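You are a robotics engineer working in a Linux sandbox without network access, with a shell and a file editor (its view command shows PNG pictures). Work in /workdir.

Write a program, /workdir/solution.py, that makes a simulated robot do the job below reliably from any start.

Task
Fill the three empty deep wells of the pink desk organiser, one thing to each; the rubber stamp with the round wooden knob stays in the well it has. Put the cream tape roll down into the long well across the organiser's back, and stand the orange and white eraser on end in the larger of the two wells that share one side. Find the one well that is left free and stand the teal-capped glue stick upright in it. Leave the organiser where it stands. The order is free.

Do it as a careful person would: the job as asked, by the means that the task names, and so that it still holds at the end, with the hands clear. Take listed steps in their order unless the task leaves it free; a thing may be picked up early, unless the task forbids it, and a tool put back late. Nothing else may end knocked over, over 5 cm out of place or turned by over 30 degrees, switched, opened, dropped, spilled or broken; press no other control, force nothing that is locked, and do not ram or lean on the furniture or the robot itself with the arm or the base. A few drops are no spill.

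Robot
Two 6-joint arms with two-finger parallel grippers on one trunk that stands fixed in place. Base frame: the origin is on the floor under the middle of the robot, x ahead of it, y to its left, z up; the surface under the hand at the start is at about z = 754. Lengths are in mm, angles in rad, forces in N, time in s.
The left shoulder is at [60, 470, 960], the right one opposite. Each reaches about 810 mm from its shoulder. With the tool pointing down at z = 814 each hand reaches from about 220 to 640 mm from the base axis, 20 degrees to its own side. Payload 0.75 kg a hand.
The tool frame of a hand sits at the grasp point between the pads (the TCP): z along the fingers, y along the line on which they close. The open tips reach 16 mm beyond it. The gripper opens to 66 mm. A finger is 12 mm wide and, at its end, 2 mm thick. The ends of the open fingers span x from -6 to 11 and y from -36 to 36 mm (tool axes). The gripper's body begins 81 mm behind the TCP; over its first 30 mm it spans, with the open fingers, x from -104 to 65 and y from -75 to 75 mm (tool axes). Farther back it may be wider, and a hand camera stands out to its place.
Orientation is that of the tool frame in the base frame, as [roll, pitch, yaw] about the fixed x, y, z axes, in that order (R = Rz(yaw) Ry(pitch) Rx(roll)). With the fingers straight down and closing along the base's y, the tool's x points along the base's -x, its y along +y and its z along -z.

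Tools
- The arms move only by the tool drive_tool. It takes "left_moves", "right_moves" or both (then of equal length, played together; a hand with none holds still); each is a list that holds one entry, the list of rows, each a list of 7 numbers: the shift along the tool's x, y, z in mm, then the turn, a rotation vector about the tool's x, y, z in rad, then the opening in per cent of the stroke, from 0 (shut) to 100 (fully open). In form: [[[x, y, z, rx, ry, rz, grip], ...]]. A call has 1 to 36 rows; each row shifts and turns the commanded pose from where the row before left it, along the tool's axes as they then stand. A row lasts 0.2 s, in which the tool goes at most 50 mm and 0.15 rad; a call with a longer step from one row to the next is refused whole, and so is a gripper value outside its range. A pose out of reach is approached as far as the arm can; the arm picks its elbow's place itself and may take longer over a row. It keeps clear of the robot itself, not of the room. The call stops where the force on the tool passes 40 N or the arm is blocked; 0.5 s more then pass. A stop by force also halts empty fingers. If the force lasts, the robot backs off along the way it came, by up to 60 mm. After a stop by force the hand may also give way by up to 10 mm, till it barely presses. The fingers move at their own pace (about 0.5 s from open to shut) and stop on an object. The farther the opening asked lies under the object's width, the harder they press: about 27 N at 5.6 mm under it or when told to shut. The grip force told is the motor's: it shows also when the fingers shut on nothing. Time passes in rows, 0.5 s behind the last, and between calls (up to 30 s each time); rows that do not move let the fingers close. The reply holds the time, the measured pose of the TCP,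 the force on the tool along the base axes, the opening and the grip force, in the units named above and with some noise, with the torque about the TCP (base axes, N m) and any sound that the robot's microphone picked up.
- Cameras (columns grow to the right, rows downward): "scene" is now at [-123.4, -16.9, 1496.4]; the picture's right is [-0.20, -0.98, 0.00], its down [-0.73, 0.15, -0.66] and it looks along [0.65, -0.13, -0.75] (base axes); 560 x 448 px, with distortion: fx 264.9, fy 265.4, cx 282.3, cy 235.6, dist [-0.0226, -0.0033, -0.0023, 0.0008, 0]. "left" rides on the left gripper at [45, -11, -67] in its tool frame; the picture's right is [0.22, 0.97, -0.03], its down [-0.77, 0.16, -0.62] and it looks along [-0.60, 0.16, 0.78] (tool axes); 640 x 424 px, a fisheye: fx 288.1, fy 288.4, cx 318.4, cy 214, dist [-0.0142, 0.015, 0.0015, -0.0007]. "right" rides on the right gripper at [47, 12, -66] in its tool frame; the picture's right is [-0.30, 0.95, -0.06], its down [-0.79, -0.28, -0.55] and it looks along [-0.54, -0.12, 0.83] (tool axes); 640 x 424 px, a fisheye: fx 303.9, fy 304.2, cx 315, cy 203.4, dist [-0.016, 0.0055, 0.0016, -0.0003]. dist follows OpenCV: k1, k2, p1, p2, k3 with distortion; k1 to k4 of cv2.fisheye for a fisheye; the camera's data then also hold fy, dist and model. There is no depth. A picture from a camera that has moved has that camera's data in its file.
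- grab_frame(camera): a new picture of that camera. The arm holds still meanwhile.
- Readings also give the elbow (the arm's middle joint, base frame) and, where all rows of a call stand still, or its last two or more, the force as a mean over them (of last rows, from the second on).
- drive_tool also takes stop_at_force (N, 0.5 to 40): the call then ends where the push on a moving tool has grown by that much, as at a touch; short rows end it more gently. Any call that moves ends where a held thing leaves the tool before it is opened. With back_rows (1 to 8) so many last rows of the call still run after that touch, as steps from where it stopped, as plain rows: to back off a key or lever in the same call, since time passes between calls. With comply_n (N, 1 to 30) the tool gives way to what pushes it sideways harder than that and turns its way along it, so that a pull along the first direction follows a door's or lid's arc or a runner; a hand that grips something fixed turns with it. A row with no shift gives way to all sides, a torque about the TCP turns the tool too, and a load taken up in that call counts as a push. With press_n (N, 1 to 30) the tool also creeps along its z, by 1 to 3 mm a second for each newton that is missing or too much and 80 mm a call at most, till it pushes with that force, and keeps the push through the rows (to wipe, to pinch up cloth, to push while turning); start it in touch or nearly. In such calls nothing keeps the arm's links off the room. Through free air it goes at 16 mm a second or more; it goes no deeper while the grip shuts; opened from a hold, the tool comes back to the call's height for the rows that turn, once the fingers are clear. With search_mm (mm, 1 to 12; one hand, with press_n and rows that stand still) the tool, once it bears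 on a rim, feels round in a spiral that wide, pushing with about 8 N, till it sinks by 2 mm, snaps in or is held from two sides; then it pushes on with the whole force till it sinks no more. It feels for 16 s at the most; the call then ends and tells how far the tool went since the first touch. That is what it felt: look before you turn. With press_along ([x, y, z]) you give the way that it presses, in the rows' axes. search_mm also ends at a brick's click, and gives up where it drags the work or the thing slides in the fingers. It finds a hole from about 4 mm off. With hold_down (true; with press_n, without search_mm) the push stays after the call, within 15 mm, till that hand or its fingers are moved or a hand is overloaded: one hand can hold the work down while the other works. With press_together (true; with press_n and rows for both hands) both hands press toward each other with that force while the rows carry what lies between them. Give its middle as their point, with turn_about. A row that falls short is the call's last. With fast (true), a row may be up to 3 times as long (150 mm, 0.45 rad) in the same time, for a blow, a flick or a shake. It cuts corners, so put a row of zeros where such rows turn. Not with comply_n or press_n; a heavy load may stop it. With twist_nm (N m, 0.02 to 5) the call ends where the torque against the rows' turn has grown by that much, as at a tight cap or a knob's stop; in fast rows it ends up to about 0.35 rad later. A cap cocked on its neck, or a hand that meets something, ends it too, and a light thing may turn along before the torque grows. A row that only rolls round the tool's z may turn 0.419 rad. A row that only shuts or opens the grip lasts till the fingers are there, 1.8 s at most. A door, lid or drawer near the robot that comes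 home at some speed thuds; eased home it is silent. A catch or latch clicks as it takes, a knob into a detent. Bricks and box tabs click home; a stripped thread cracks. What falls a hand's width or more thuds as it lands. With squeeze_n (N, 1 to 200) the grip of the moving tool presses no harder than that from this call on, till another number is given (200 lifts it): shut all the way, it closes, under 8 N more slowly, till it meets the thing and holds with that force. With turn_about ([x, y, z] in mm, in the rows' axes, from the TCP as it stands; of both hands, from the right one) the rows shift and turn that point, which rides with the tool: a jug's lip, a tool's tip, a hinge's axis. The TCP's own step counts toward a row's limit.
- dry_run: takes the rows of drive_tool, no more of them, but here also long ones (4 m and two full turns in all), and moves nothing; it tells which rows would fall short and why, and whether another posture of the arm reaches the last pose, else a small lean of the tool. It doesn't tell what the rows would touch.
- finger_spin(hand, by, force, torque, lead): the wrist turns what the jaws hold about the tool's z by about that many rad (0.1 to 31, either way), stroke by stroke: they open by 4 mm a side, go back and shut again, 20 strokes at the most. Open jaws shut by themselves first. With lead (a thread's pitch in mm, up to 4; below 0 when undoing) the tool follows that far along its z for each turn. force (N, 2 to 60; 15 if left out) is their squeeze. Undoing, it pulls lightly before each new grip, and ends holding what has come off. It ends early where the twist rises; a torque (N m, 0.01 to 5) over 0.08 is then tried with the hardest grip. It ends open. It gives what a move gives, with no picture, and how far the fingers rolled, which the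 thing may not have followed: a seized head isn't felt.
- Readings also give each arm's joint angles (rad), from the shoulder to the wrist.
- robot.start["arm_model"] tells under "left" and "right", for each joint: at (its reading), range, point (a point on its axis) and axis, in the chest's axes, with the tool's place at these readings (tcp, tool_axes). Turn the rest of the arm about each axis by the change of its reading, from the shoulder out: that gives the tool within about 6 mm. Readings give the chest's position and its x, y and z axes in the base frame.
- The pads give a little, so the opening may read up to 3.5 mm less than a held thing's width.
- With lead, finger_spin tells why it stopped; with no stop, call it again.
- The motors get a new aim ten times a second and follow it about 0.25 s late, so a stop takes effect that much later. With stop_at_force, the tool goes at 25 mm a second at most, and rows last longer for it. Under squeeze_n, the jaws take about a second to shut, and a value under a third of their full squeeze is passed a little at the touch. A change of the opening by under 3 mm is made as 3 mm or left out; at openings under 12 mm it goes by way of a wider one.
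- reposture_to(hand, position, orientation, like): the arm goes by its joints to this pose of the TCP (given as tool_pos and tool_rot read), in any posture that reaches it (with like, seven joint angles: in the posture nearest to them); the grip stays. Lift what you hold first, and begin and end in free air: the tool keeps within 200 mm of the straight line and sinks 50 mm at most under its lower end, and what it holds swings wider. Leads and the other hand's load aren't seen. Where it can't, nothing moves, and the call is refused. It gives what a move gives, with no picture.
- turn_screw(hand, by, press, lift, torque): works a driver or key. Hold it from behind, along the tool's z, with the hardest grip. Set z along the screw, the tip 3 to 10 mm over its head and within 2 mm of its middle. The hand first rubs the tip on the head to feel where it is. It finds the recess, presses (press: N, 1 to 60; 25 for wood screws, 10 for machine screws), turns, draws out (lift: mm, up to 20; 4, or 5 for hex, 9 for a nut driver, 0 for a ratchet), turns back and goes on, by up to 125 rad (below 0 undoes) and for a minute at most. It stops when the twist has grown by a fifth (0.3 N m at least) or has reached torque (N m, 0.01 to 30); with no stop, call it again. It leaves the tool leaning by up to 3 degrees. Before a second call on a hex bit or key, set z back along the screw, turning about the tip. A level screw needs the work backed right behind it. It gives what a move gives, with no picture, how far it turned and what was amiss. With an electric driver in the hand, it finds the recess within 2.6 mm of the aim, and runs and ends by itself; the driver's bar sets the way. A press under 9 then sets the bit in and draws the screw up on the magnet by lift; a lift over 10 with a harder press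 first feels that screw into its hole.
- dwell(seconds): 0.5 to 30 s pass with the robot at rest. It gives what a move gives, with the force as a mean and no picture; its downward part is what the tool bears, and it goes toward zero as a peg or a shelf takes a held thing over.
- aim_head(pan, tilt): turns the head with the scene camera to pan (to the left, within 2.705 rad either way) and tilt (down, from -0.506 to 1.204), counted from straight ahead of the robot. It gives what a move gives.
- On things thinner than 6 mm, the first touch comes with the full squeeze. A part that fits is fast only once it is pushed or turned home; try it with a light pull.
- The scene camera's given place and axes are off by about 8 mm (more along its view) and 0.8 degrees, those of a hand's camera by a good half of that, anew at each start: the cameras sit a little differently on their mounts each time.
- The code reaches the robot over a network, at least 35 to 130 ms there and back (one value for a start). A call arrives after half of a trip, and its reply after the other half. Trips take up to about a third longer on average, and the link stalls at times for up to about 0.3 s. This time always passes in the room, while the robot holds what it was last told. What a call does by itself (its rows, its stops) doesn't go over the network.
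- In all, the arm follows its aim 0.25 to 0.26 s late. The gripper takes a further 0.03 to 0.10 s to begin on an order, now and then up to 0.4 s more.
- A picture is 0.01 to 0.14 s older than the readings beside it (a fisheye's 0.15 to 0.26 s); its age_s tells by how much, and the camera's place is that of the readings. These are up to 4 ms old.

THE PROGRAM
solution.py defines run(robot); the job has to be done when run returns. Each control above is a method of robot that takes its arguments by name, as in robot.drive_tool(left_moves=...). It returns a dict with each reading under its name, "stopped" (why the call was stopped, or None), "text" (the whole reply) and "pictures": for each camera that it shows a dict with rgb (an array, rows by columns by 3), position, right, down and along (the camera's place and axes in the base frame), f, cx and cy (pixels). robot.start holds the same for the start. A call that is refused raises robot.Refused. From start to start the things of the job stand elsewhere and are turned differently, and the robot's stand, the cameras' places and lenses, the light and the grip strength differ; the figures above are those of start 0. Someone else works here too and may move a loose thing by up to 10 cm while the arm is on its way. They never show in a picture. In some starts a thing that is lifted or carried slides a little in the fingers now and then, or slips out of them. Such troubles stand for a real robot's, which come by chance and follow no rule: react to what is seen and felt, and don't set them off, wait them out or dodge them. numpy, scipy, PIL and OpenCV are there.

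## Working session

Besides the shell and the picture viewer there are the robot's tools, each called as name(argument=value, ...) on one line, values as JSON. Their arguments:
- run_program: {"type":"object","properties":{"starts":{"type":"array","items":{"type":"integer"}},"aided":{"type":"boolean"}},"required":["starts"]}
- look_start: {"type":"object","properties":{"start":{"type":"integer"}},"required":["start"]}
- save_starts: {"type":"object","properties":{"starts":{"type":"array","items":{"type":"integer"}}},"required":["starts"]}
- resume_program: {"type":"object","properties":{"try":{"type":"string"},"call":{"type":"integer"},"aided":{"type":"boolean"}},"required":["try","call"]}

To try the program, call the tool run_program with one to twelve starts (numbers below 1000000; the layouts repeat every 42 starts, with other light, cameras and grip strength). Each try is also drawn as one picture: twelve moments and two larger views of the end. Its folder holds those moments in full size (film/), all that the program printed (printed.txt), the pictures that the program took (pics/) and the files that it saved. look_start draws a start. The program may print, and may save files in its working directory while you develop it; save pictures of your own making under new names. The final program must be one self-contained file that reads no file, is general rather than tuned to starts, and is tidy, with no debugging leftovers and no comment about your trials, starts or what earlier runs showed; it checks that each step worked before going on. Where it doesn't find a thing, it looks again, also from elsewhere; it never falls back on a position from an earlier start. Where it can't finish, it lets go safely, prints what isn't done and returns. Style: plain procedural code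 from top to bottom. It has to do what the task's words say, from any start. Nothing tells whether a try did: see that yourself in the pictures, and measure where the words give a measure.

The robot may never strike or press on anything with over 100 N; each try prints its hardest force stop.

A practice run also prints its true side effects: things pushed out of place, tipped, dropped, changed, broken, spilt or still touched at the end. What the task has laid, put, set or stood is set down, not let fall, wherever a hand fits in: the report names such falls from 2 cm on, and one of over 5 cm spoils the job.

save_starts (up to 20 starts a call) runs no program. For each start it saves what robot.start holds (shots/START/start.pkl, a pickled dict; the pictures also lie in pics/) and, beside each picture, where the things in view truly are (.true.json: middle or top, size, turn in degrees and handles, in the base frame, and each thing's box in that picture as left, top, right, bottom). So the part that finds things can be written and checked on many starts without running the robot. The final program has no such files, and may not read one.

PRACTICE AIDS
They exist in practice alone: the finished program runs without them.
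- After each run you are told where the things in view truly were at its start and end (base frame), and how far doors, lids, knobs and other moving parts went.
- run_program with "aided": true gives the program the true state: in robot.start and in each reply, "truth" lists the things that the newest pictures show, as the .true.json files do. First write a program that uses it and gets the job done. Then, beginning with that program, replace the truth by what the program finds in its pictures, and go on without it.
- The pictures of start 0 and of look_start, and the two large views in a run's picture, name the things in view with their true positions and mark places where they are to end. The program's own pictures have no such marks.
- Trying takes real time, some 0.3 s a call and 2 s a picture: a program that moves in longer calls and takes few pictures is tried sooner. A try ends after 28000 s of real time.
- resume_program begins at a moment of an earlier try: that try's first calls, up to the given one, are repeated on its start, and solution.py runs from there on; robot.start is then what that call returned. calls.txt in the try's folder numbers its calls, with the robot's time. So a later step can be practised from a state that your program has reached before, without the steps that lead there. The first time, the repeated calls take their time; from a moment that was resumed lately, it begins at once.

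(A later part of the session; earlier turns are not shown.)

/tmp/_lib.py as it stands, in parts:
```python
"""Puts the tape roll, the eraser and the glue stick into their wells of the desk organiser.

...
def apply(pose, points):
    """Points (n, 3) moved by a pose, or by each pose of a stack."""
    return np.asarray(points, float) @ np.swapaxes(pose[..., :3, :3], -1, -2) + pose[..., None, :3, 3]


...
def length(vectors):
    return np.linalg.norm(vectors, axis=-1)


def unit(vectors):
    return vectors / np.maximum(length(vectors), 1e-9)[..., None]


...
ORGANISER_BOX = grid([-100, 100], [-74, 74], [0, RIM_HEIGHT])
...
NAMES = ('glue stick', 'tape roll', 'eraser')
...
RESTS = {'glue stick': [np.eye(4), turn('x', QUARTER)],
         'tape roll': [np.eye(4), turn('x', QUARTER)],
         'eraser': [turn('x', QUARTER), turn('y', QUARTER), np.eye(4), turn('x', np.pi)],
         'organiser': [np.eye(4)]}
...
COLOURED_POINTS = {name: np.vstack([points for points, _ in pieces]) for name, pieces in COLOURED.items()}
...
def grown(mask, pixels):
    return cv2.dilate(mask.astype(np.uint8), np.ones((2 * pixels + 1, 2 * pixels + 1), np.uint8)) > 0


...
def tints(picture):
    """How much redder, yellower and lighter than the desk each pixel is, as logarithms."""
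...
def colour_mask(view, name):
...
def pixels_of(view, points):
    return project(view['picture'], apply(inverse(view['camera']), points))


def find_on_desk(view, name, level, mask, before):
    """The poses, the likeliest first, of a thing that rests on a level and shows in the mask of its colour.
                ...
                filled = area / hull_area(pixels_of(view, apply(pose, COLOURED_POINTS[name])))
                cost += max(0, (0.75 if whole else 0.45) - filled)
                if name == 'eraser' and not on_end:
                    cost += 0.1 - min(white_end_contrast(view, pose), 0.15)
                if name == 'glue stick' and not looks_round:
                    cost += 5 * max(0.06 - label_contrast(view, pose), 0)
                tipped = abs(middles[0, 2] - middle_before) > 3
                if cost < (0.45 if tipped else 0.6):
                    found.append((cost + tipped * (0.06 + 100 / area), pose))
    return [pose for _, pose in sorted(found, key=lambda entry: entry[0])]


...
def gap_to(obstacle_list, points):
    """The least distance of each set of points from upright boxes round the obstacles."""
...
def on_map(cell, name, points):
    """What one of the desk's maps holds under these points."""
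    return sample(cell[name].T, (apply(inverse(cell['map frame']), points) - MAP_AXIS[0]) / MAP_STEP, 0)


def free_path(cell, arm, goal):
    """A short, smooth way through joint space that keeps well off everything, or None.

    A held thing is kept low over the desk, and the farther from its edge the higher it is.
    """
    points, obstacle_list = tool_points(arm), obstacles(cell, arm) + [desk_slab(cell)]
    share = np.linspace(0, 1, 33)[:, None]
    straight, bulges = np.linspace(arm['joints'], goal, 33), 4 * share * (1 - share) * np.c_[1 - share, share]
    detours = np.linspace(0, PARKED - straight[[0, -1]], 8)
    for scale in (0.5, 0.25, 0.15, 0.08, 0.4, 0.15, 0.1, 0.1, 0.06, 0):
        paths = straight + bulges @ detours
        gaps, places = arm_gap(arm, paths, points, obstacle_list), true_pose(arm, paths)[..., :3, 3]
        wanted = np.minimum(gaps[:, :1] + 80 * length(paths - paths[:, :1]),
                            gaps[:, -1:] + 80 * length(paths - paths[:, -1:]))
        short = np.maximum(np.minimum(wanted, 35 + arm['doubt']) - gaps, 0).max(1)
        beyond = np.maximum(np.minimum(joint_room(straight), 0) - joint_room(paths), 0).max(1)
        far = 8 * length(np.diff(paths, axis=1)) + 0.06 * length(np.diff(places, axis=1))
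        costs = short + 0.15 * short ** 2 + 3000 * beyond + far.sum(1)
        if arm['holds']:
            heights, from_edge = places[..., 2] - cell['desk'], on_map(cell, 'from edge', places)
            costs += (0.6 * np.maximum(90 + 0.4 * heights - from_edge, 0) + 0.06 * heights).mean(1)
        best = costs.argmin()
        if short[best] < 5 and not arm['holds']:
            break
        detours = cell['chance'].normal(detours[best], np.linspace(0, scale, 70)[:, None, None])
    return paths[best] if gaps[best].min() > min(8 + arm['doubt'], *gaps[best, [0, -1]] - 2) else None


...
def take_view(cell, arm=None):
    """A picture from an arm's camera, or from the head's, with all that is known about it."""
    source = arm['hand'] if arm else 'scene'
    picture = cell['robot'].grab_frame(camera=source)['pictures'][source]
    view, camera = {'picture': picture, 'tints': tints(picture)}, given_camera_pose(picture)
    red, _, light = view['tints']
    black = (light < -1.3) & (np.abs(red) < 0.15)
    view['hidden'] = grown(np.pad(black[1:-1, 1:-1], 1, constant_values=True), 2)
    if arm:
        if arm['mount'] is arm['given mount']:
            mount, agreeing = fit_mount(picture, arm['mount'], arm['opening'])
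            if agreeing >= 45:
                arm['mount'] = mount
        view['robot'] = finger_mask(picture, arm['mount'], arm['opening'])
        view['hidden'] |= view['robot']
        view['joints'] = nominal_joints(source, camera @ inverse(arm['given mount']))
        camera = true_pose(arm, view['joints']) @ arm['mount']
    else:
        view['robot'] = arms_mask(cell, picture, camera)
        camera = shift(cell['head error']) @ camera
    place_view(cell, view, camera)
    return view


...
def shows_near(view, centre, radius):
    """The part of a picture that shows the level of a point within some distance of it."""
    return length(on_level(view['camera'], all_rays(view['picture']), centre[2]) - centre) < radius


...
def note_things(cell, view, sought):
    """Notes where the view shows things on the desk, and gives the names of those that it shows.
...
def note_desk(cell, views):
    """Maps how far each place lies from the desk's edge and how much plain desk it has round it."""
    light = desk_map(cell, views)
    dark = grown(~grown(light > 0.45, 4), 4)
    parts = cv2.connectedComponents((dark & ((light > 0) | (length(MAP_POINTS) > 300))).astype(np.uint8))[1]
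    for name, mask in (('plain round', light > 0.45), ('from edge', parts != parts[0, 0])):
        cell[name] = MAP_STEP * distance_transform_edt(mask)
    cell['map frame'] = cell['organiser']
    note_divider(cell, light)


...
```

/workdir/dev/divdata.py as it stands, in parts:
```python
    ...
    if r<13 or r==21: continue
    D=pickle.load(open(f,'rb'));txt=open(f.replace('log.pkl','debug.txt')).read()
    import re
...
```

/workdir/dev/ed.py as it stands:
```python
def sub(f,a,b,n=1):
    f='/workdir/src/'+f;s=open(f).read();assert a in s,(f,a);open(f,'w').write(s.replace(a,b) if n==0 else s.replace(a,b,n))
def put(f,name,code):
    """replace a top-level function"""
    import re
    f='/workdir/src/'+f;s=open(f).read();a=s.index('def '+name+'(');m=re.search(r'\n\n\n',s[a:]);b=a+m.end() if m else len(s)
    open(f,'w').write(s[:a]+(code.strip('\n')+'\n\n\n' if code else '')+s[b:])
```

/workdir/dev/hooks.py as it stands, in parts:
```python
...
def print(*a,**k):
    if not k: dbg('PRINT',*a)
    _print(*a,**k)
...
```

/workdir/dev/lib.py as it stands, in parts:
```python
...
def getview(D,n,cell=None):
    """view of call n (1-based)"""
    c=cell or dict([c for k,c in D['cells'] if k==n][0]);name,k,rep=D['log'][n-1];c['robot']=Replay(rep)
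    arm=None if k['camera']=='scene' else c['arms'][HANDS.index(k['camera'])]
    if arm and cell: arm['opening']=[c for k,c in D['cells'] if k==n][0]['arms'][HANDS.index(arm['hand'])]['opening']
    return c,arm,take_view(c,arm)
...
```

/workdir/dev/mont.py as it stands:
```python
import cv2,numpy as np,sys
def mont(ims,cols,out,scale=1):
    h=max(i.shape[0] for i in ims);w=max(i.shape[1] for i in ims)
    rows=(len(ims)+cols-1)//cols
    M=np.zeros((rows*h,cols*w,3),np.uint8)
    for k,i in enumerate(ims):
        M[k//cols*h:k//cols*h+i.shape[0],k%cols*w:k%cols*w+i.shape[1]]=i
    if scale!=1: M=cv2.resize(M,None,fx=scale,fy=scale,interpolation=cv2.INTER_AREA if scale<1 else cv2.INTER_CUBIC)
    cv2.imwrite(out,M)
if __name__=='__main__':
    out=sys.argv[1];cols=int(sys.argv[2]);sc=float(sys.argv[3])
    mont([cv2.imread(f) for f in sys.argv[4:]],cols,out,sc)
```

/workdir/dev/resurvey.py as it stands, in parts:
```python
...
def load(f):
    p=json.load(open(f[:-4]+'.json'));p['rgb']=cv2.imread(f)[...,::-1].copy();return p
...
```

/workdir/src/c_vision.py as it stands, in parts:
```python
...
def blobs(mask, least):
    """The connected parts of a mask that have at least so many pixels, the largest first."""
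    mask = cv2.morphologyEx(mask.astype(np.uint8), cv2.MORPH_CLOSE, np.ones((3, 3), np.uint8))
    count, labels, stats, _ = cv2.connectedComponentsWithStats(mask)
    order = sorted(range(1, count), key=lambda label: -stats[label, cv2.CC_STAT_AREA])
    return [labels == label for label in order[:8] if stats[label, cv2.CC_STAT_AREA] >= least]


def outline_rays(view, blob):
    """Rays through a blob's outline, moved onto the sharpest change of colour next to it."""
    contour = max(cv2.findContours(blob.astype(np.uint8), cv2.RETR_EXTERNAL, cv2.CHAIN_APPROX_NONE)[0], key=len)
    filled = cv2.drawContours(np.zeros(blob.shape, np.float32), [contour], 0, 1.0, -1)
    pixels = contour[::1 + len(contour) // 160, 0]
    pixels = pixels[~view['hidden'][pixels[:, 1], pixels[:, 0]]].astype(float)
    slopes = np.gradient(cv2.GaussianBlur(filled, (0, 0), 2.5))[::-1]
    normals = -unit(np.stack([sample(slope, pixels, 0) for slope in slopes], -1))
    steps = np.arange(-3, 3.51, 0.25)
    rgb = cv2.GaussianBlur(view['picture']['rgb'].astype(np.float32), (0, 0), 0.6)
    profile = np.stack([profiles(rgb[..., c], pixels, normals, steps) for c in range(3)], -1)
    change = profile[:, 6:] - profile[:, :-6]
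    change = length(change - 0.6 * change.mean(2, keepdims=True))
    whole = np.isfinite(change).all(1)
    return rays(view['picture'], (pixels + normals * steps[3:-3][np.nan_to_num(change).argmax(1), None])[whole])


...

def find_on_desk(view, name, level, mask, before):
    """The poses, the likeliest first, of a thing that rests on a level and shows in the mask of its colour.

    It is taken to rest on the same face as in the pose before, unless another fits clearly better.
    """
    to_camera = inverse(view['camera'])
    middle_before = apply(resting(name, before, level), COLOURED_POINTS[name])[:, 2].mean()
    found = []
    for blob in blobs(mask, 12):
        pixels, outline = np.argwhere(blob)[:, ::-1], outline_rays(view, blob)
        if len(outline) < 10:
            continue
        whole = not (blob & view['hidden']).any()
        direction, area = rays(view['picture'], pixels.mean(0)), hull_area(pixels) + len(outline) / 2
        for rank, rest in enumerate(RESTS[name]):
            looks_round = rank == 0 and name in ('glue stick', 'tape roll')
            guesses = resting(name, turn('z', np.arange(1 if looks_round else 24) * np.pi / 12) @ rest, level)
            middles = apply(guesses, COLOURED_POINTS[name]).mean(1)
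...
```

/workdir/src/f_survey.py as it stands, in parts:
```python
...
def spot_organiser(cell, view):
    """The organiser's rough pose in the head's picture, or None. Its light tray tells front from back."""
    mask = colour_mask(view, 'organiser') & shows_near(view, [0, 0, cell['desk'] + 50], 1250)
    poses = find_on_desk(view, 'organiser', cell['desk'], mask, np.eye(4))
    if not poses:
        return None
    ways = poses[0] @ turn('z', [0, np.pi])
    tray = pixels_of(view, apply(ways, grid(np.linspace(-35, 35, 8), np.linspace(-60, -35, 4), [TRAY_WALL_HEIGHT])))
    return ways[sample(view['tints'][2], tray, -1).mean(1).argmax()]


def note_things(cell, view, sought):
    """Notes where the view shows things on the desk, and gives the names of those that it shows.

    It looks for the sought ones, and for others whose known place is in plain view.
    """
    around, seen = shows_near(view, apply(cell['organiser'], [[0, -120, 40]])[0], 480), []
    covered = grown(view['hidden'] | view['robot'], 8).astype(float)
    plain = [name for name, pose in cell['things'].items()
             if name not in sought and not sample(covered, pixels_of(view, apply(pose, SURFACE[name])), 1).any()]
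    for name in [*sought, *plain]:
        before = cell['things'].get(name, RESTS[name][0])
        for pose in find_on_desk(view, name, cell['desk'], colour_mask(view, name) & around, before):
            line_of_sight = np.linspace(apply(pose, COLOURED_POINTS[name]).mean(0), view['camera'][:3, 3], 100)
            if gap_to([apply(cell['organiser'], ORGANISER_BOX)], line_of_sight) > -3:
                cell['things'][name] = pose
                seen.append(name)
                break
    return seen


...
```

View /tmp/a.png

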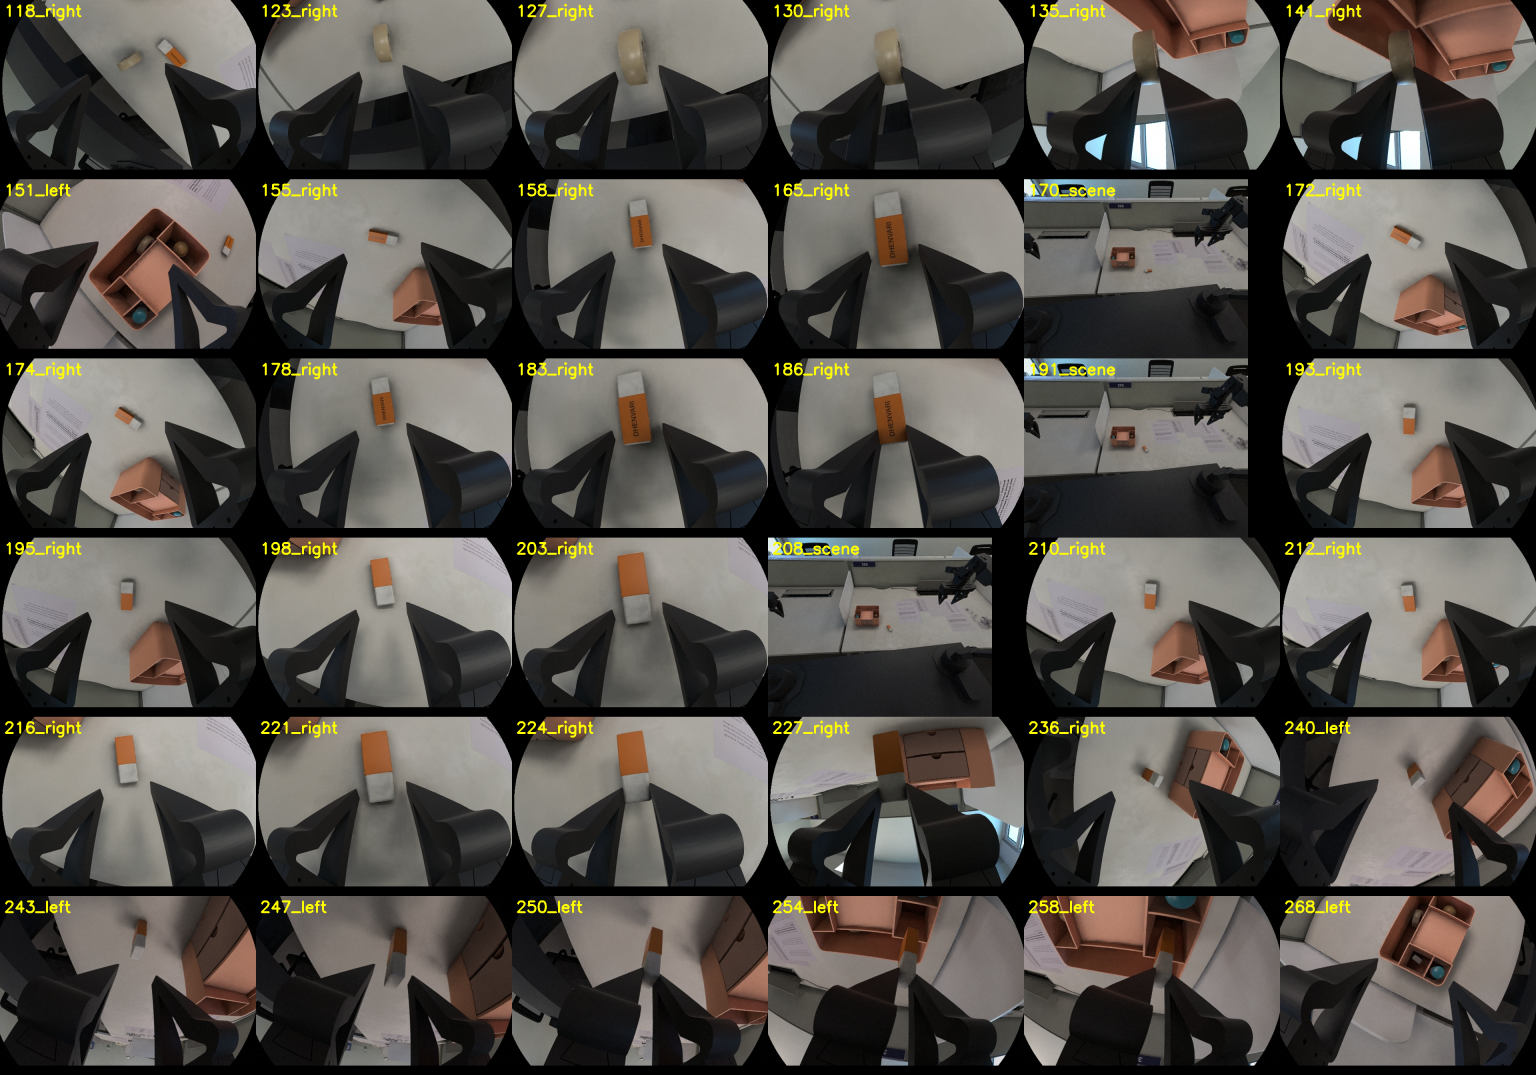

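View /tmp/b.png

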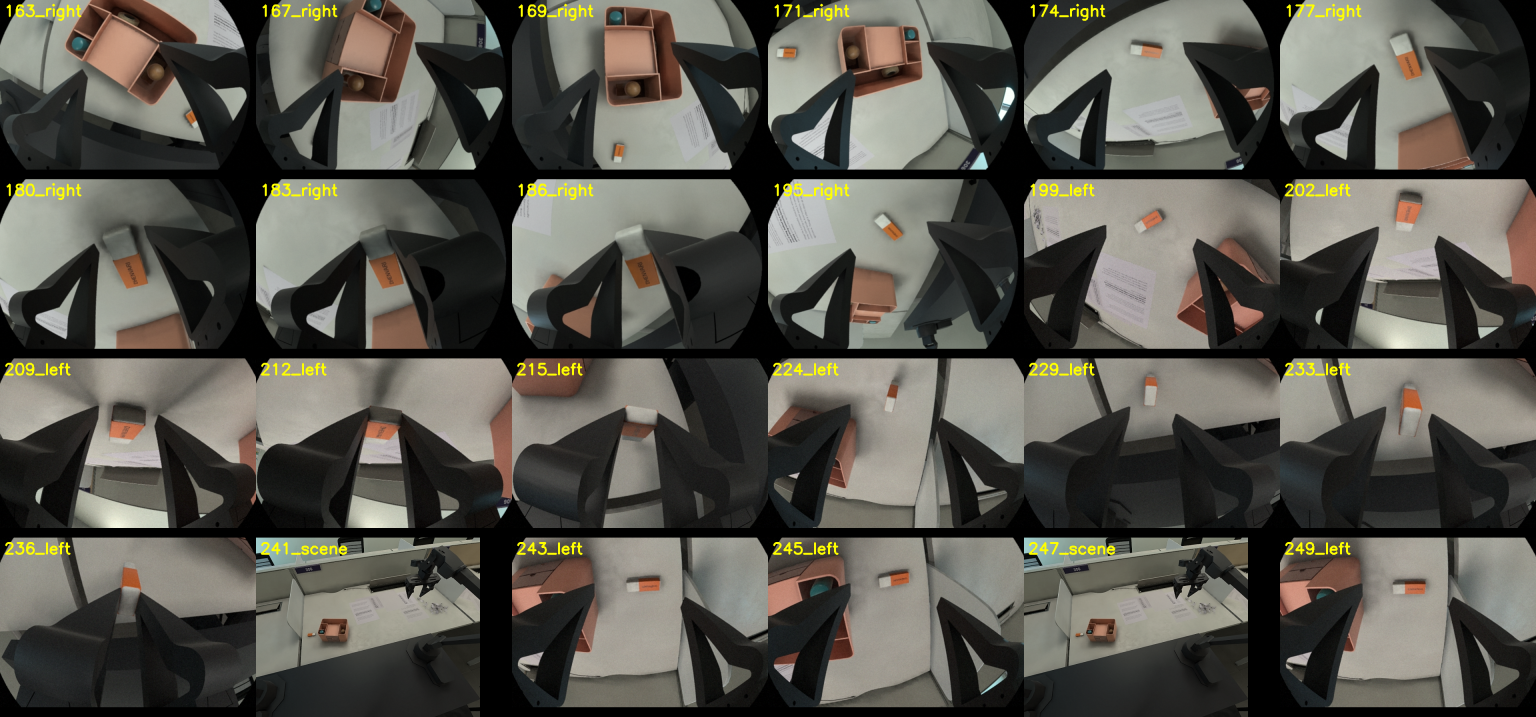

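```bash
cd /workdir/dev && mkdir -p /tmp/vw && cat > mkviews.py <<'E'
from lib import *
import re,multiprocessing as mp
def one(f):
    try:
        D=pickle.load(open(f,'rb'));txt=open(f.replace('log.pkl','debug.txt')).read()
        tracked={int(n) for n in re.findall(r'\[(\d+)\] track',txt)};out=[]
        sought={}
        for n,name in re.findall(r'\[(\d+)\] (?:not )?seen (glue stick|tape roll|eraser)',txt): sought.setdefault(int(n),[]).append(name)
        if 'from edge' not in D['cell']: return 0
        T={}
        for n,(a,k,r) in enumerate(D['log'],1):
            now={t['name']:t for t in r.get('truth') or []};T.update(now)
            if a!='grab_frame' or n in tracked or n<15 or 'desk organiser' not in T: continue
            if n not in sought and n%3: continue
            c,arm,v=getview(D,n)
            if arm and (arm['holds'] or arm['doubt']>20): continue
            off=c['organiser'][:3,3]-(np.array(T['desk organiser']['centre'])-[0,0,50])
            v.pop('tints')
            out.append((n,{k:c[k] for k in('organiser','desk','things')},v,{k:np.array(t['centre'])+off for k,t in T.items() if k in NAMES},sought.get(n,[]) if len(sought.get(n,[]))<3 else []))
        pickle.dump(({k:D['cell'][k] for k in('from edge','plain round','map frame','divider') if k in D['cell']},out),open('/tmp/vw/'+f[14:-8]+'.pkl','wb'));return len(out)
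    except Exception as e: print(f,repr(e));return 0
fs=sorted(f for f in glob.glob('/workdir/runs/*/log.pkl') if int(f[14:17])>=int(sys.argv[1]))
with mp.Pool(2) as p: r=p.map(one,fs);print(sum(r),np.count_nonzero(r))
E
time OMP_NUM_THREADS=1 python mkviews.py 17; du -sh /tmp/vw
cat > cands.py <<'E'
from lib import *
import lib,multiprocessing as mp,inspect
src=inspect.getsource(find_on_desk).replace("(0.06 + 100 / area), pose))","(0.06 + 100 / area), (pose,blob,cost,whole,area,filled,tipped)))");exec(src)
def one(f):
    maps,V=pickle.load(open(f,'rb'));rows=[]
    for n,c,v,T,sought in V:
        c.update(maps);v['tints']=tints(v['picture']);red,yel,light=v['tints']
        around=shows_near(v, apply(c['organiser'], [[0, -120, 40]])[0], 480)
        for name in NAMES:
            if name not in T: continue
            done=[];rank=0
            for P,blob,cost,whole,area,filled,tipped in find_on_desk(v,name,c['desk'],colour_mask(v,name)&around,c['things'].get(name,RESTS[name][0])):
                los=np.linspace(apply(P, COLOURED_POINTS[name]).mean(0), v['camera'][:3, 3], 100)
                if gap_to([apply(c['organiser'], ORGANISER_BOX)], los) <= -3 or any(blob is b for b in done): continue
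                done.append(blob);ring=grown(blob,9)&~grown(blob,3)&~v['hidden'];d=v['camera'][:3,3]-P[:3,3]
                rows.append(dict(f=f[8:-4],n=n,name=name,rank=rank,sought=name in sought,err=length(P[:3,3]-T[name]),cost=cost,whole=whole,area=area,filled=filled,tipped=tipped,cut=(grown(blob,1)&~around).any(),
                  edge=float(on_map(c,'from edge',P[None,:3,3])[0]),yel=np.percentile(yel[blob],75),light=np.percentile(light[blob],80),red=np.median(red[blob]),rlight=np.percentile(light[ring],70),dist=length(d),slant=np.arccos(unit(d)[2]),head='joints' not in v));rank+=1
            if name in sought and not rank: rows.append(dict(f=f[8:-4],n=n,name=name,rank=-1))
    return rows
with mp.Pool(2) as p: pickle.dump(sum(p.map(one,sorted(glob.glob('/tmp/vw/*.pkl'))),[]),open('/tmp/cands.pkl','wb'))
E
time OMP_NUM_THREADS=1 python cands.py
```

```text
793 63
1.4G	/tmp/vw
real	0m11.662s
user	0m16.961s
sys	0m2.710s

real	2m34.084s
user	4m51.218s
sys	0m2.942s
```

```bash
cd /workdir/dev && cat > /tmp/a.py <<'E'
import pickle,numpy as np
np.set_printoptions(suppress=True,precision=2,linewidth=200)
R=pickle.load(open('/tmp/cands.pkl','rb'))
print('missed',[(r['f'],r['n'],r['name'][0]) for r in R if r['rank']<0])
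R=[r for r in R if r['rank']>=0]
for name in ('glue stick','tape roll','eraser'):
    G=[r for r in R if r['name']==name and r['err']<40];B=[r for r in R if r['name']==name and r['err']>=40]
    print(name,len(G),len(B),'bad first',sum(r['rank']==0 for r in B),'sought',sum(r['sought'] for r in G))
    for k in ('cost','edge','yel','light','red','rlight','slant','dist'):
        print('  ',k,np.percentile([r[k] for r in G],[0,1,5,50,95,99,100]),np.percentile([r[k] for r in G if r['sought']],[0,100]),np.percentile([r[k] for r in B],[0,10,50,90,100]) if B else '')
    print('   cut',sum(r['cut'] for r in G),sum(r['cut'] for r in B),'whole',sum(r['whole'] for r in G),sum(r['whole'] for r in B))
    for r in [r for r in B if not r['cut']][:30]: print('     ',' '.join('%s=%s'%(k,round(float(v),2) if not isinstance(v,str) else v) for k,v in r.items() if k not in('name','cut')))
E
python /tmp/a.py
```

```text
missed [('019_start223', 124, 't'), ('019_start224', 46, 'g'), ('020_start232', 27, 'g'), ('025_start2025', 73, 't'), ('025_start2025', 75, 't'), ('025_start2029', 57, 't'), ('026_start2040', 79, 't'), ('026_start2040', 81, 't'), ('026_start2040', 83, 't')]
glue stick 195 5 bad first 5 sought 81
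   cost [0.01 0.01 0.02 0.08 0.29 0.39 0.45] [0.02 0.45] [0.33 0.33 0.41 0.53 0.58]
   edge [ 16.18  19.16  23.42 106.56 208.24 230.38 274.31] [ 16.18 274.31] [ 0.   13.07 49.87 55.59 57.05]
   yel [-0.13 -0.12 -0.09 -0.04  0.02  0.04  0.05] [-0.13  0.05] [-0.03 -0.03 -0.02  0.01  0.02]
   light [-0.7  -0.69 -0.63 -0.46 -0.32 -0.29 -0.22] [-0.7  -0.31] [-0.63 -0.6  -0.55 -0.53 -0.52]
   red [-0.87 -0.79 -0.77 -0.62 -0.51 -0.49 -0.46] [-0.78 -0.46] [-0.84 -0.79 -0.59 -0.44 -0.43]
   rlight [-1.11 -1.01 -0.4  -0.08  0.03  0.07  0.12] [-0.66  0.07] [-0.17 -0.16 -0.12 -0.1  -0.1 ]
   slant [0.1  0.13 0.2  0.5  0.74 0.97 0.99] [0.2  0.59] [0.55 0.55 0.57 0.89 1.06]
   dist [177.54 179.6  182.76 278.9  382.23 427.31 820.73] [177.54 820.73] [364.85 420.75 812.7  844.89 862.7 ]
   cut 0 0 whole 130 3
      f=019_start223 n=70.0 rank=0.0 sought=1.0 err=55.27 cost=0.41 whole=1.0 area=98.5 filled=0.68 tipped=0.0 edge=53.39 yel=-0.03 light=-0.53 red=-0.71 rlight=-0.12 dist=862.7 slant=0.62 head=1.0
      f=019_start225 n=46.0 rank=0.0 sought=1.0 err=42.67 cost=0.58 whole=1.0 area=26.5 filled=0.37 tipped=0.0 edge=32.69 yel=-0.02 light=-0.52 red=-0.43 rlight=-0.1 dist=818.17 slant=0.55 head=1.0
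      f=019_start227 n=45.0 rank=0.0 sought=1.0 err=42.37 cost=0.45 whole=1.0 area=75.0 filled=0.59 tipped=0.0 edge=49.87 yel=-0.0 light=-0.55 red=-0.59 rlight=-0.17 dist=812.7 slant=0.55 head=1.0
      f=025_start2028 n=24.0 rank=0.0 sought=0.0 err=42.71 cost=0.33 whole=0.0 area=198.5 filled=0.29 tipped=1.0 edge=57.05 yel=-0.03 light=-0.56 red=-0.45 rlight=-0.11 dist=364.85 slant=0.57 head=0.0
      f=027_start2043 n=18.0 rank=0.0 sought=0.0 err=112.87 cost=0.33 whole=0.0 area=150.0 filled=0.39 tipped=1.0 edge=0.0 yel=0.02 light=-0.63 red=-0.84 rlight=-0.15 dist=504.59 slant=1.06 head=0.0
tape roll 388 48 bad first 20 sought 157
   cost [0.02 0.04 0.06 0.16 0.45 0.52 0.54] [0.06 0.53] [0.22 0.3  0.47 0.58 0.6 ]
   edge [  6.35  11.61  26.15 105.87 178.33 193.94 195.77] [  6.84 194.52] [  0.     0.     0.    77.79 181.12]
   yel [0.08 0.09 0.11 0.17 0.22 0.24 0.26] [0.08 0.26] [0.06 0.06 0.07 0.16 0.18]
   light [-0.34 -0.26 -0.19 -0.06  0.1   0.15  0.18] [-0.26  0.18] [-0.98 -0.94 -0.21  0.04  0.12]
   red [-0.01  0.02  0.03  0.05  0.08  0.1   0.12] [0.02 0.1 ] [-0.04 -0.03 -0.    0.14  0.17]
   rlight [-0.47 -0.37 -0.29 -0.12 -0.01  0.04  0.11] [-0.34  0.02] [-1.06 -0.98 -0.05  0.09  0.22]
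   slant [0.06 0.15 0.25 0.53 0.82 0.94 0.96] [0.31 0.74] [0.59 0.78 1.03 1.3  1.34]
   dist [ 190.93  198.33  207.9   287.54  431.17  876.65 1045.39] [190.93 974.59] [ 235.46  336.51  529.3   792.94 1115.42]
   cut 0 21 whole 164 8
      f=019_start225 n=46.0 rank=1.0 sought=0.0 err=461.32 cost=0.52 whole=1.0 area=87.0 filled=1.05 tipped=0.0 edge=70.38 yel=0.06 light=-0.01 red=-0.0 rlight=-0.01 dist=1115.42 slant=0.85 head=1.0
      f=020_start232 n=25.0 rank=1.0 sought=0.0 err=283.74 cost=0.57 whole=0.0 area=166.5 filled=0.34 tipped=0.0 edge=0.0 yel=0.16 light=-0.2 red=0.14 rlight=-0.11 dist=597.95 slant=0.82 head=0.0
      f=020_start232 n=31.0 rank=1.0 sought=0.0 err=251.76 cost=0.56 whole=1.0 area=292.5 filled=0.44 tipped=0.0 edge=0.0 yel=0.16 light=-0.17 red=0.15 rlight=0.0 dist=518.59 slant=0.87 head=0.0
      f=020_start232 n=57.0 rank=1.0 sought=1.0 err=260.4 cost=0.3 whole=0.0 area=314.0 filled=0.43 tipped=0.0 edge=0.0 yel=0.17 light=-0.04 red=0.13 rlight=0.04 dist=504.05 slant=0.78 head=0.0
      f=020_start234 n=21.0 rank=1.0 sought=0.0 err=373.2 cost=0.48 whole=0.0 area=331.0 filled=1.25 tipped=0.0 edge=0.0 yel=0.14 light=-0.94 red=-0.03 rlight=-1.03 dist=716.75 slant=0.99 head=0.0
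      f=020_start236 n=18.0 rank=1.0 sought=0.0 err=308.81 cost=0.57 whole=0.0 area=272.0 filled=0.35 tipped=0.0 edge=0.0 yel=0.07 light=-0.96 red=-0.01 rlight=-0.82 dist=462.6 slant=0.89 head=0.0
      f=020_start238 n=81.0 rank=1.0 sought=0.0 err=144.42 cost=0.54 whole=1.0 area=578.5 filled=0.65 tipped=0.0 edge=181.12 yel=0.18 light=-0.18 red=0.14 rlight=-0.05 dist=321.49 slant=0.65 head=0.0
      f=023_start1003 n=71.0 rank=1.0 sought=1.0 err=162.83 cost=0.59 whole=0.0 area=648.0 filled=0.61 tipped=0.0 edge=0.0 yel=0.09 light=-0.76 red=-0.04 rlight=-0.73 dist=337.29 slant=0.95 head=0.0
      f=024_start234 n=21.0 rank=1.0 sought=0.0 err=375.04 cost=0.36 whole=0.0 area=292.5 filled=1.03 tipped=0.0 edge=0.0 yel=0.14 light=-0.94 red=-0.03 rlight=-1.04 dist=719.26 slant=0.99 head=0.0
      f=024_start240 n=63.0 rank=1.0 sought=0.0 err=309.71 cost=0.3 whole=0.0 area=449.0 filled=0.64 tipped=0.0 edge=0.0 yel=0.08 light=0.08 red=-0.01 rlight=0.14 dist=501.5 slant=0.93 head=0.0
      f=024_start240 n=63.0 rank=2.0 sought=0.0 err=67.94 cost=0.22 whole=1.0 area=620.0 filled=0.84 tipped=1.0 edge=116.89 yel=0.16 light=-0.18 red=0.14 rlight=-0.03 dist=342.58 slant=0.59 head=0.0
      f=024_start240 n=63.0 rank=3.0 sought=0.0 err=151.02 cost=0.55 whole=0.0 area=333.5 filled=0.31 tipped=0.0 edge=95.09 yel=0.07 light=-0.0 red=-0.01 rlight=0.11 dist=404.84 slant=0.73 head=0.0
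      f=025_start2022 n=60.0 rank=1.0 sought=0.0 err=150.34 cost=0.33 whole=0.0 area=692.5 filled=0.77 tipped=1.0 edge=177.08 yel=0.16 light=-0.05 red=0.11 rlight=0.02 dist=329.69 slant=0.84 head=0.0
      f=025_start2023 n=77.0 rank=1.0 sought=1.0 err=292.76 cost=0.54 whole=0.0 area=1038.0 filled=0.59 tipped=0.0 edge=0.0 yel=0.07 light=-0.92 red=-0.01 rlight=-1.03 dist=334.7 slant=0.98 head=0.0
      f=025_start2025 n=77.0 rank=1.0 sought=1.0 err=232.92 cost=0.43 whole=1.0 area=92.0 filled=0.64 tipped=0.0 edge=49.84 yel=0.15 light=-0.1 red=0.16 rlight=0.01 dist=1014.79 slant=0.77 head=1.0
      f=025_start2028 n=24.0 rank=0.0 sought=0.0 err=118.58 cost=0.49 whole=0.0 area=466.0 filled=0.59 tipped=0.0 edge=0.0 yel=0.07 light=-0.84 red=-0.0 rlight=-0.95 dist=496.52 slant=0.89 head=0.0
      f=025_start2031 n=15.0 rank=1.0 sought=0.0 err=398.02 cost=0.58 whole=0.0 area=107.0 filled=0.26 tipped=0.0 edge=0.0 yel=0.07 light=-0.89 red=-0.01 rlight=-0.11 dist=606.93 slant=1.04 head=0.0
      f=025_start2031 n=111.0 rank=0.0 sought=0.0 err=445.02 cost=0.49 whole=0.0 area=386.0 filled=0.77 tipped=0.0 edge=0.0 yel=0.07 light=-0.92 red=-0.0 rlight=-0.97 dist=535.5 slant=1.09 head=0.0
      f=026_start2035 n=94.0 rank=1.0 sought=1.0 err=345.61 cost=0.48 whole=0.0 area=219.0 filled=0.21 tipped=0.0 edge=57.52 yel=0.16 light=-0.21 red=0.17 rlight=-0.09 dist=427.8 slant=1.06 head=0.0
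      f=026_start2035 n=123.0 rank=0.0 sought=0.0 err=523.27 cost=0.52 whole=0.0 area=1087.5 filled=1.43 tipped=0.0 edge=0.0 yel=0.08 light=-0.92 red=0.0 rlight=-0.21 dist=493.08 slant=1.08 head=0.0
      f=026_start2036 n=18.0 rank=1.0 sought=0.0 err=251.23 cost=0.46 whole=0.0 area=379.5 filled=0.5 tipped=0.0 edge=0.0 yel=0.11 light=-0.95 red=-0.03 rlight=-0.36 dist=479.32 slant=0.83 head=0.0
      f=026_start2037 n=108.0 rank=0.0 sought=0.0 err=445.2 cost=0.4 whole=0.0 area=277.5 filled=0.43 tipped=0.0 edge=0.0 yel=0.07 light=-0.86 red=-0.03 rlight=-0.9 dist=489.62 slant=1.01 head=0.0
      f=026_start2037 n=108.0 rank=1.0 sought=0.0 err=441.22 cost=0.58 whole=0.0 area=181.0 filled=0.27 tipped=0.0 edge=0.0 yel=0.07 light=-0.86 red=-0.03 rlight=-0.92 dist=481.48 slant=1.0 head=0.0
      f=026_start2037 n=186.0 rank=0.0 sought=0.0 err=382.76 cost=0.49 whole=0.0 area=492.0 filled=0.45 tipped=0.0 edge=0.0 yel=0.07 light=-0.94 red=-0.02 rlight=-0.0 dist=402.79 slant=0.86 head=0.0
      f=026_start2038 n=100.0 rank=0.0 sought=0.0 err=461.61 cost=0.42 whole=1.0 area=1293.0 filled=0.77 tipped=1.0 edge=0.0 yel=0.18 light=-0.2 red=0.15 rlight=-0.1 dist=235.46 slant=0.61 head=0.0
      f=030_start3024 n=53.0 rank=0.0 sought=1.0 err=177.65 cost=0.58 whole=0.0 area=998.0 filled=0.52 tipped=0.0 edge=0.0 yel=0.1 light=-0.93 red=-0.01 rlight=-1.06 dist=327.45 slant=0.83 head=0.0
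      f=030_start3024 n=59.0 rank=1.0 sought=1.0 err=261.5 cost=0.45 whole=0.0 area=634.0 filled=0.64 tipped=0.0 edge=175.67 yel=0.14 light=-0.1 red=0.1 rlight=0.02 dist=413.17 slant=1.06 head=0.0
eraser 505 1 bad first 0 sought 223
   cost [-0.04 -0.03 -0.03  0.01  0.31  0.52  0.59] [-0.04  0.29] [0.55 0.55 0.55 0.55 0.55]
   edge [  0.     0.     0.    84.67 178.45 195.37 219.19] [  0.   213.94] [48.29 48.29 48.29 48.29 48.29]
   yel [0.19 0.22 0.3  0.59 1.1  1.4  1.56] [0.2  1.41] [0.06 0.06 0.06 0.06 0.06]
   light [-1.22 -0.99 -0.8  -0.46 -0.29 -0.24 -0.11] [-1.22 -0.18] [-0.51 -0.51 -0.51 -0.51 -0.51]
   red [0.32 0.36 0.39 0.53 0.66 0.69 0.72] [0.35 0.69] [0.28 0.28 0.28 0.28 0.28]
   rlight [-0.5  -0.32 -0.22 -0.07  0.04  0.08  0.14] [-0.43  0.02] [0.05 0.05 0.05 0.05 0.05]
   slant [0.05 0.19 0.4  0.57 1.03 1.09 1.19] [0.45 0.85] [1.25 1.25 1.25 1.25 1.25]
   dist [ 189.98  195.28  206.26  285.63  533.39  944.09 1164.64] [ 189.98 1102.57] [640.48 640.48 640.48 640.48 640.48]
   cut 0 0 whole 418 1
      f=027_start2043 n=77.0 rank=1.0 sought=0.0 err=553.71 cost=0.55 whole=1.0 area=40.0 filled=0.27 tipped=0.0 edge=48.29 yel=0.06 light=-0.51 red=0.28 rlight=0.05 dist=640.48 slant=1.25 head=0.0
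```

```bash
cd /workdir/dev && cat > vshow.py <<'E'
from lib import *
"""vshow.py g|t|e run_start:n ..."""
name=[k for k in NAMES if k[0]==sys.argv[1]][0];ims=[]
for a in sys.argv[2:]:
    f,n=a.split(':');maps,V=pickle.load(open('/tmp/vw/%s.pkl'%f.replace('_','_start'),'rb'));n,c,v,T,s=[x for x in V if x[0]==int(n)][0];v['tints']=tints(v['picture']);c.update(maps)
    m=desk_mask(v,name) if 'desk_mask' in globals() else colour_mask(v,name);im=v['picture']['rgb'][...,::-1].copy();im[m&grown(~m,1)]=[0,255,0]
    p=pixels_of(v,T[name][None])[0];cv2.circle(im,(int(p[0]),int(p[1])),50,(255,0,0),2)
    if name in note_things(c,v,[name]): p=pixels_of(v,c['things'][name][None,:3,3])[0];cv2.circle(im,(int(p[0]),int(p[1])),6,(0,0,255),-1)
    cv2.putText(im,a,(10,40),0,1.1,(0,255,255),3);ims.append(im)
mont(ims,4,'/tmp/a.png',0.55)
E
python vshow.py t 019_223:124 025_2025:73 025_2025:75 025_2029:57 026_2040:79 026_2040:81 026_2040:83 026_2038:100
```

```text
(no output)
```

View /tmp/a.png

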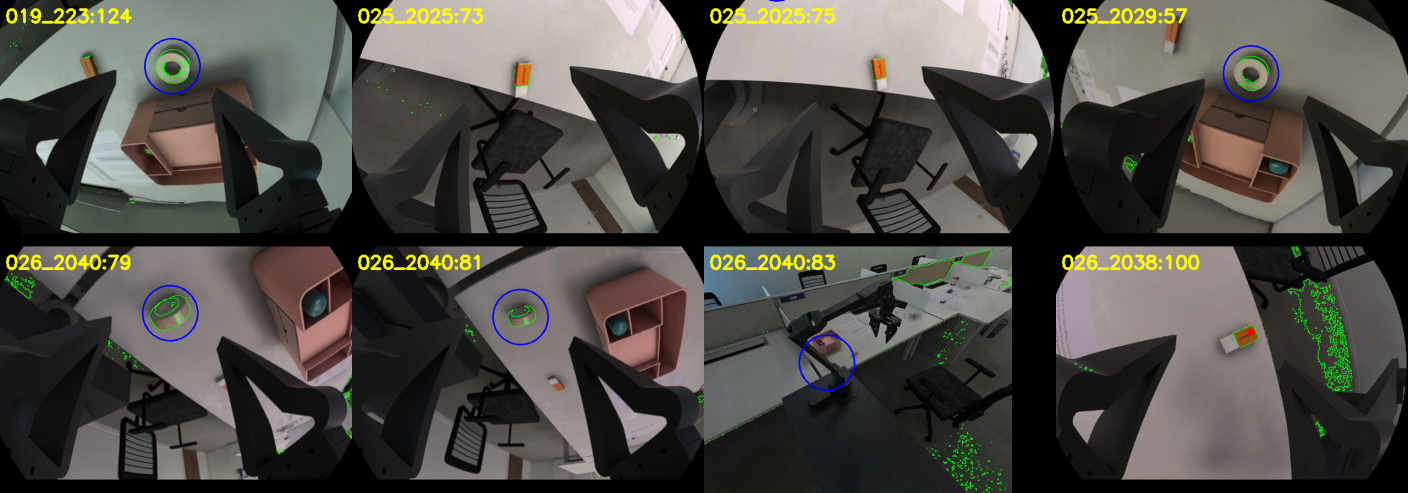

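```bash
cd /workdir/dev && cat > /tmp/e.py <<'E'
from ed import *
sub('c_vision.py','''def outline_rays(view, blob):''','''def thing_blobs(view, name, around):
    """The blobs of the thing's colour that lie wholly within a part of the picture.

    The dim floor, the pale walls and the fringes of red things come close to the tape roll's colour.
    """
    mask = sure = colour_mask(view, name)
    if name == 'tape roll':
        red, yellow, light = view['tints']
        floor = mask & ~grown(mask & (light > -0.7), 15)
        mask = mask & ((light > -0.7) | (cv2.blur(floor.astype(np.float32), (45, 45)) < 0.03))
        sure = (light > -0.55) & (yellow + red > 0.11) & ~grown(red > 0.22, 3)
    return [blob for blob in blobs(mask & around, 12) if sure[blob].mean() > SURE and around[grown(blob, 1)].all()]


def outline_rays(view, blob):'''.replace('SURE','0.2'))
sub('c_vision.py','''def find_on_desk(view, name, level, mask, before):
    """The poses, the likeliest first, of a thing that rests on a level and shows in the mask of its colour.''','''def find_on_desk(view, name, level, blob_list, before):
    """The poses, the likeliest first, of a thing that rests on a level and shows as one of the blobs.''')
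sub('c_vision.py','for blob in blobs(mask, 12):\n        pixels','for blob in blob_list:\n        pixels')
sub('f_survey.py',"cell['desk'], mask, np.eye(4))","cell['desk'], blobs(mask, 12), np.eye(4))")
sub('f_survey.py',"colour_mask(view, name) & around, before)","thing_blobs(view, name, around), before)")
E
PYTHONPATH=. python /tmp/e.py; cp /tmp/cands.pkl /tmp/cands0.pkl
python - <<'E'
s=open('cands.py').read()
s=s.replace("def one(f):","exec(inspect.getsource(thing_blobs).replace('> 0.2 and','> -1 and'))\ndef one(f):").replace("colour_mask(v,name)&around","thing_blobs(v,name,around)").replace("for name in NAMES:","for name in NAMES[1:2]:")
s=s.replace("edge=float","sure=((light > -0.55) & (yel + red > 0.11) & ~grown(red > 0.22, 3))[blob].mean(),edge=float")
open('cands.py','w').write(s)
E
OMP_NUM_THREADS=1 python cands.py; cat > /tmp/a.py <<'E'
import pickle,numpy as np
np.set_printoptions(suppress=True,precision=2,linewidth=200)
R=[r for r in pickle.load(open('/tmp/cands.pkl','rb')) if r['rank']>=0]
R0={(r['f'],r['n']):r for r in pickle.load(open('/tmp/cands0.pkl','rb'))[::-1] if r['rank']>=0 and r['name'][0]=='t' and r['err']<40}
G=[r for r in R if r['err']<40];B=[r for r in R if r['err']>=40];G1={(r['f'],r['n']):r for r in G[::-1]}
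sh=lambda r:' '.join('%s=%s'%(k,round(float(v),2) if not isinstance(v,str) else v) for k,v in r.items() if k in('f','n','sought','err','cost','area','sure','yel','red','light','head'))
print(len(G),len(B));print('bad sure',np.sort([r['sure'] for r in B]))
for r in sorted(G,key=lambda r:r['sure'])[:8]: print('G',sh(r))
for k in R0:
    if k not in G1: print('lost',sh(R0[k]))
    elif abs(G1[k]['cost']-R0[k]['cost'])>.04: print('chg',k,round(R0[k]['cost'],2),round(G1[k]['cost'],2),round(R0[k]['err'],1),round(G1[k]['err'],1))
for k in G1:
    if k not in R0: print('new',sh(G1[k]))
E
python /tmp/a.py
```

```text
389 14
bad sure [0. 0. 0. 0. 0. 0. 0. 0. 0. 0. 0. 0. 0. 0.]
G f=030_start3024 n=59.0 sought=1.0 err=7.16 cost=0.23 area=3720.0 sure=0.08 yel=0.1 light=0.12 red=0.03 head=0.0
G f=025_start2024 n=18.0 sought=0.0 err=4.67 cost=0.18 area=1387.5 sure=0.19 yel=0.09 light=0.09 red=0.03 head=0.0
G f=026_start2041 n=18.0 sought=0.0 err=2.85 cost=0.49 area=734.0 sure=0.21 yel=0.13 light=0.05 red=0.02 head=0.0
G f=020_start220 n=26.0 sought=0.0 err=1.72 cost=0.22 area=3017.0 sure=0.32 yel=0.08 light=0.09 red=0.04 head=0.0
G f=025_start2027 n=53.0 sought=1.0 err=3.21 cost=0.51 area=3302.0 sure=0.36 yel=0.11 light=0.05 red=0.03 head=0.0
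G f=025_start2029 n=59.0 sought=1.0 err=0.3 cost=0.45 area=1980.0 sure=0.38 yel=0.1 light=0.05 red=0.04 head=0.0
G f=020_start231 n=87.0 sought=0.0 err=10.59 cost=0.21 area=433.5 sure=0.4 yel=0.17 light=-0.19 red=0.07 head=0.0
G f=019_start227 n=45.0 sought=0.0 err=17.09 cost=0.33 area=155.0 sure=0.44 yel=0.08 light=0.05 red=0.04 head=1.0
new f=030_start3024 n=53.0 sought=1.0 err=7.32 cost=0.2 area=3341.0 sure=0.82 yel=0.16 light=0.03 red=0.04 head=0.0
```

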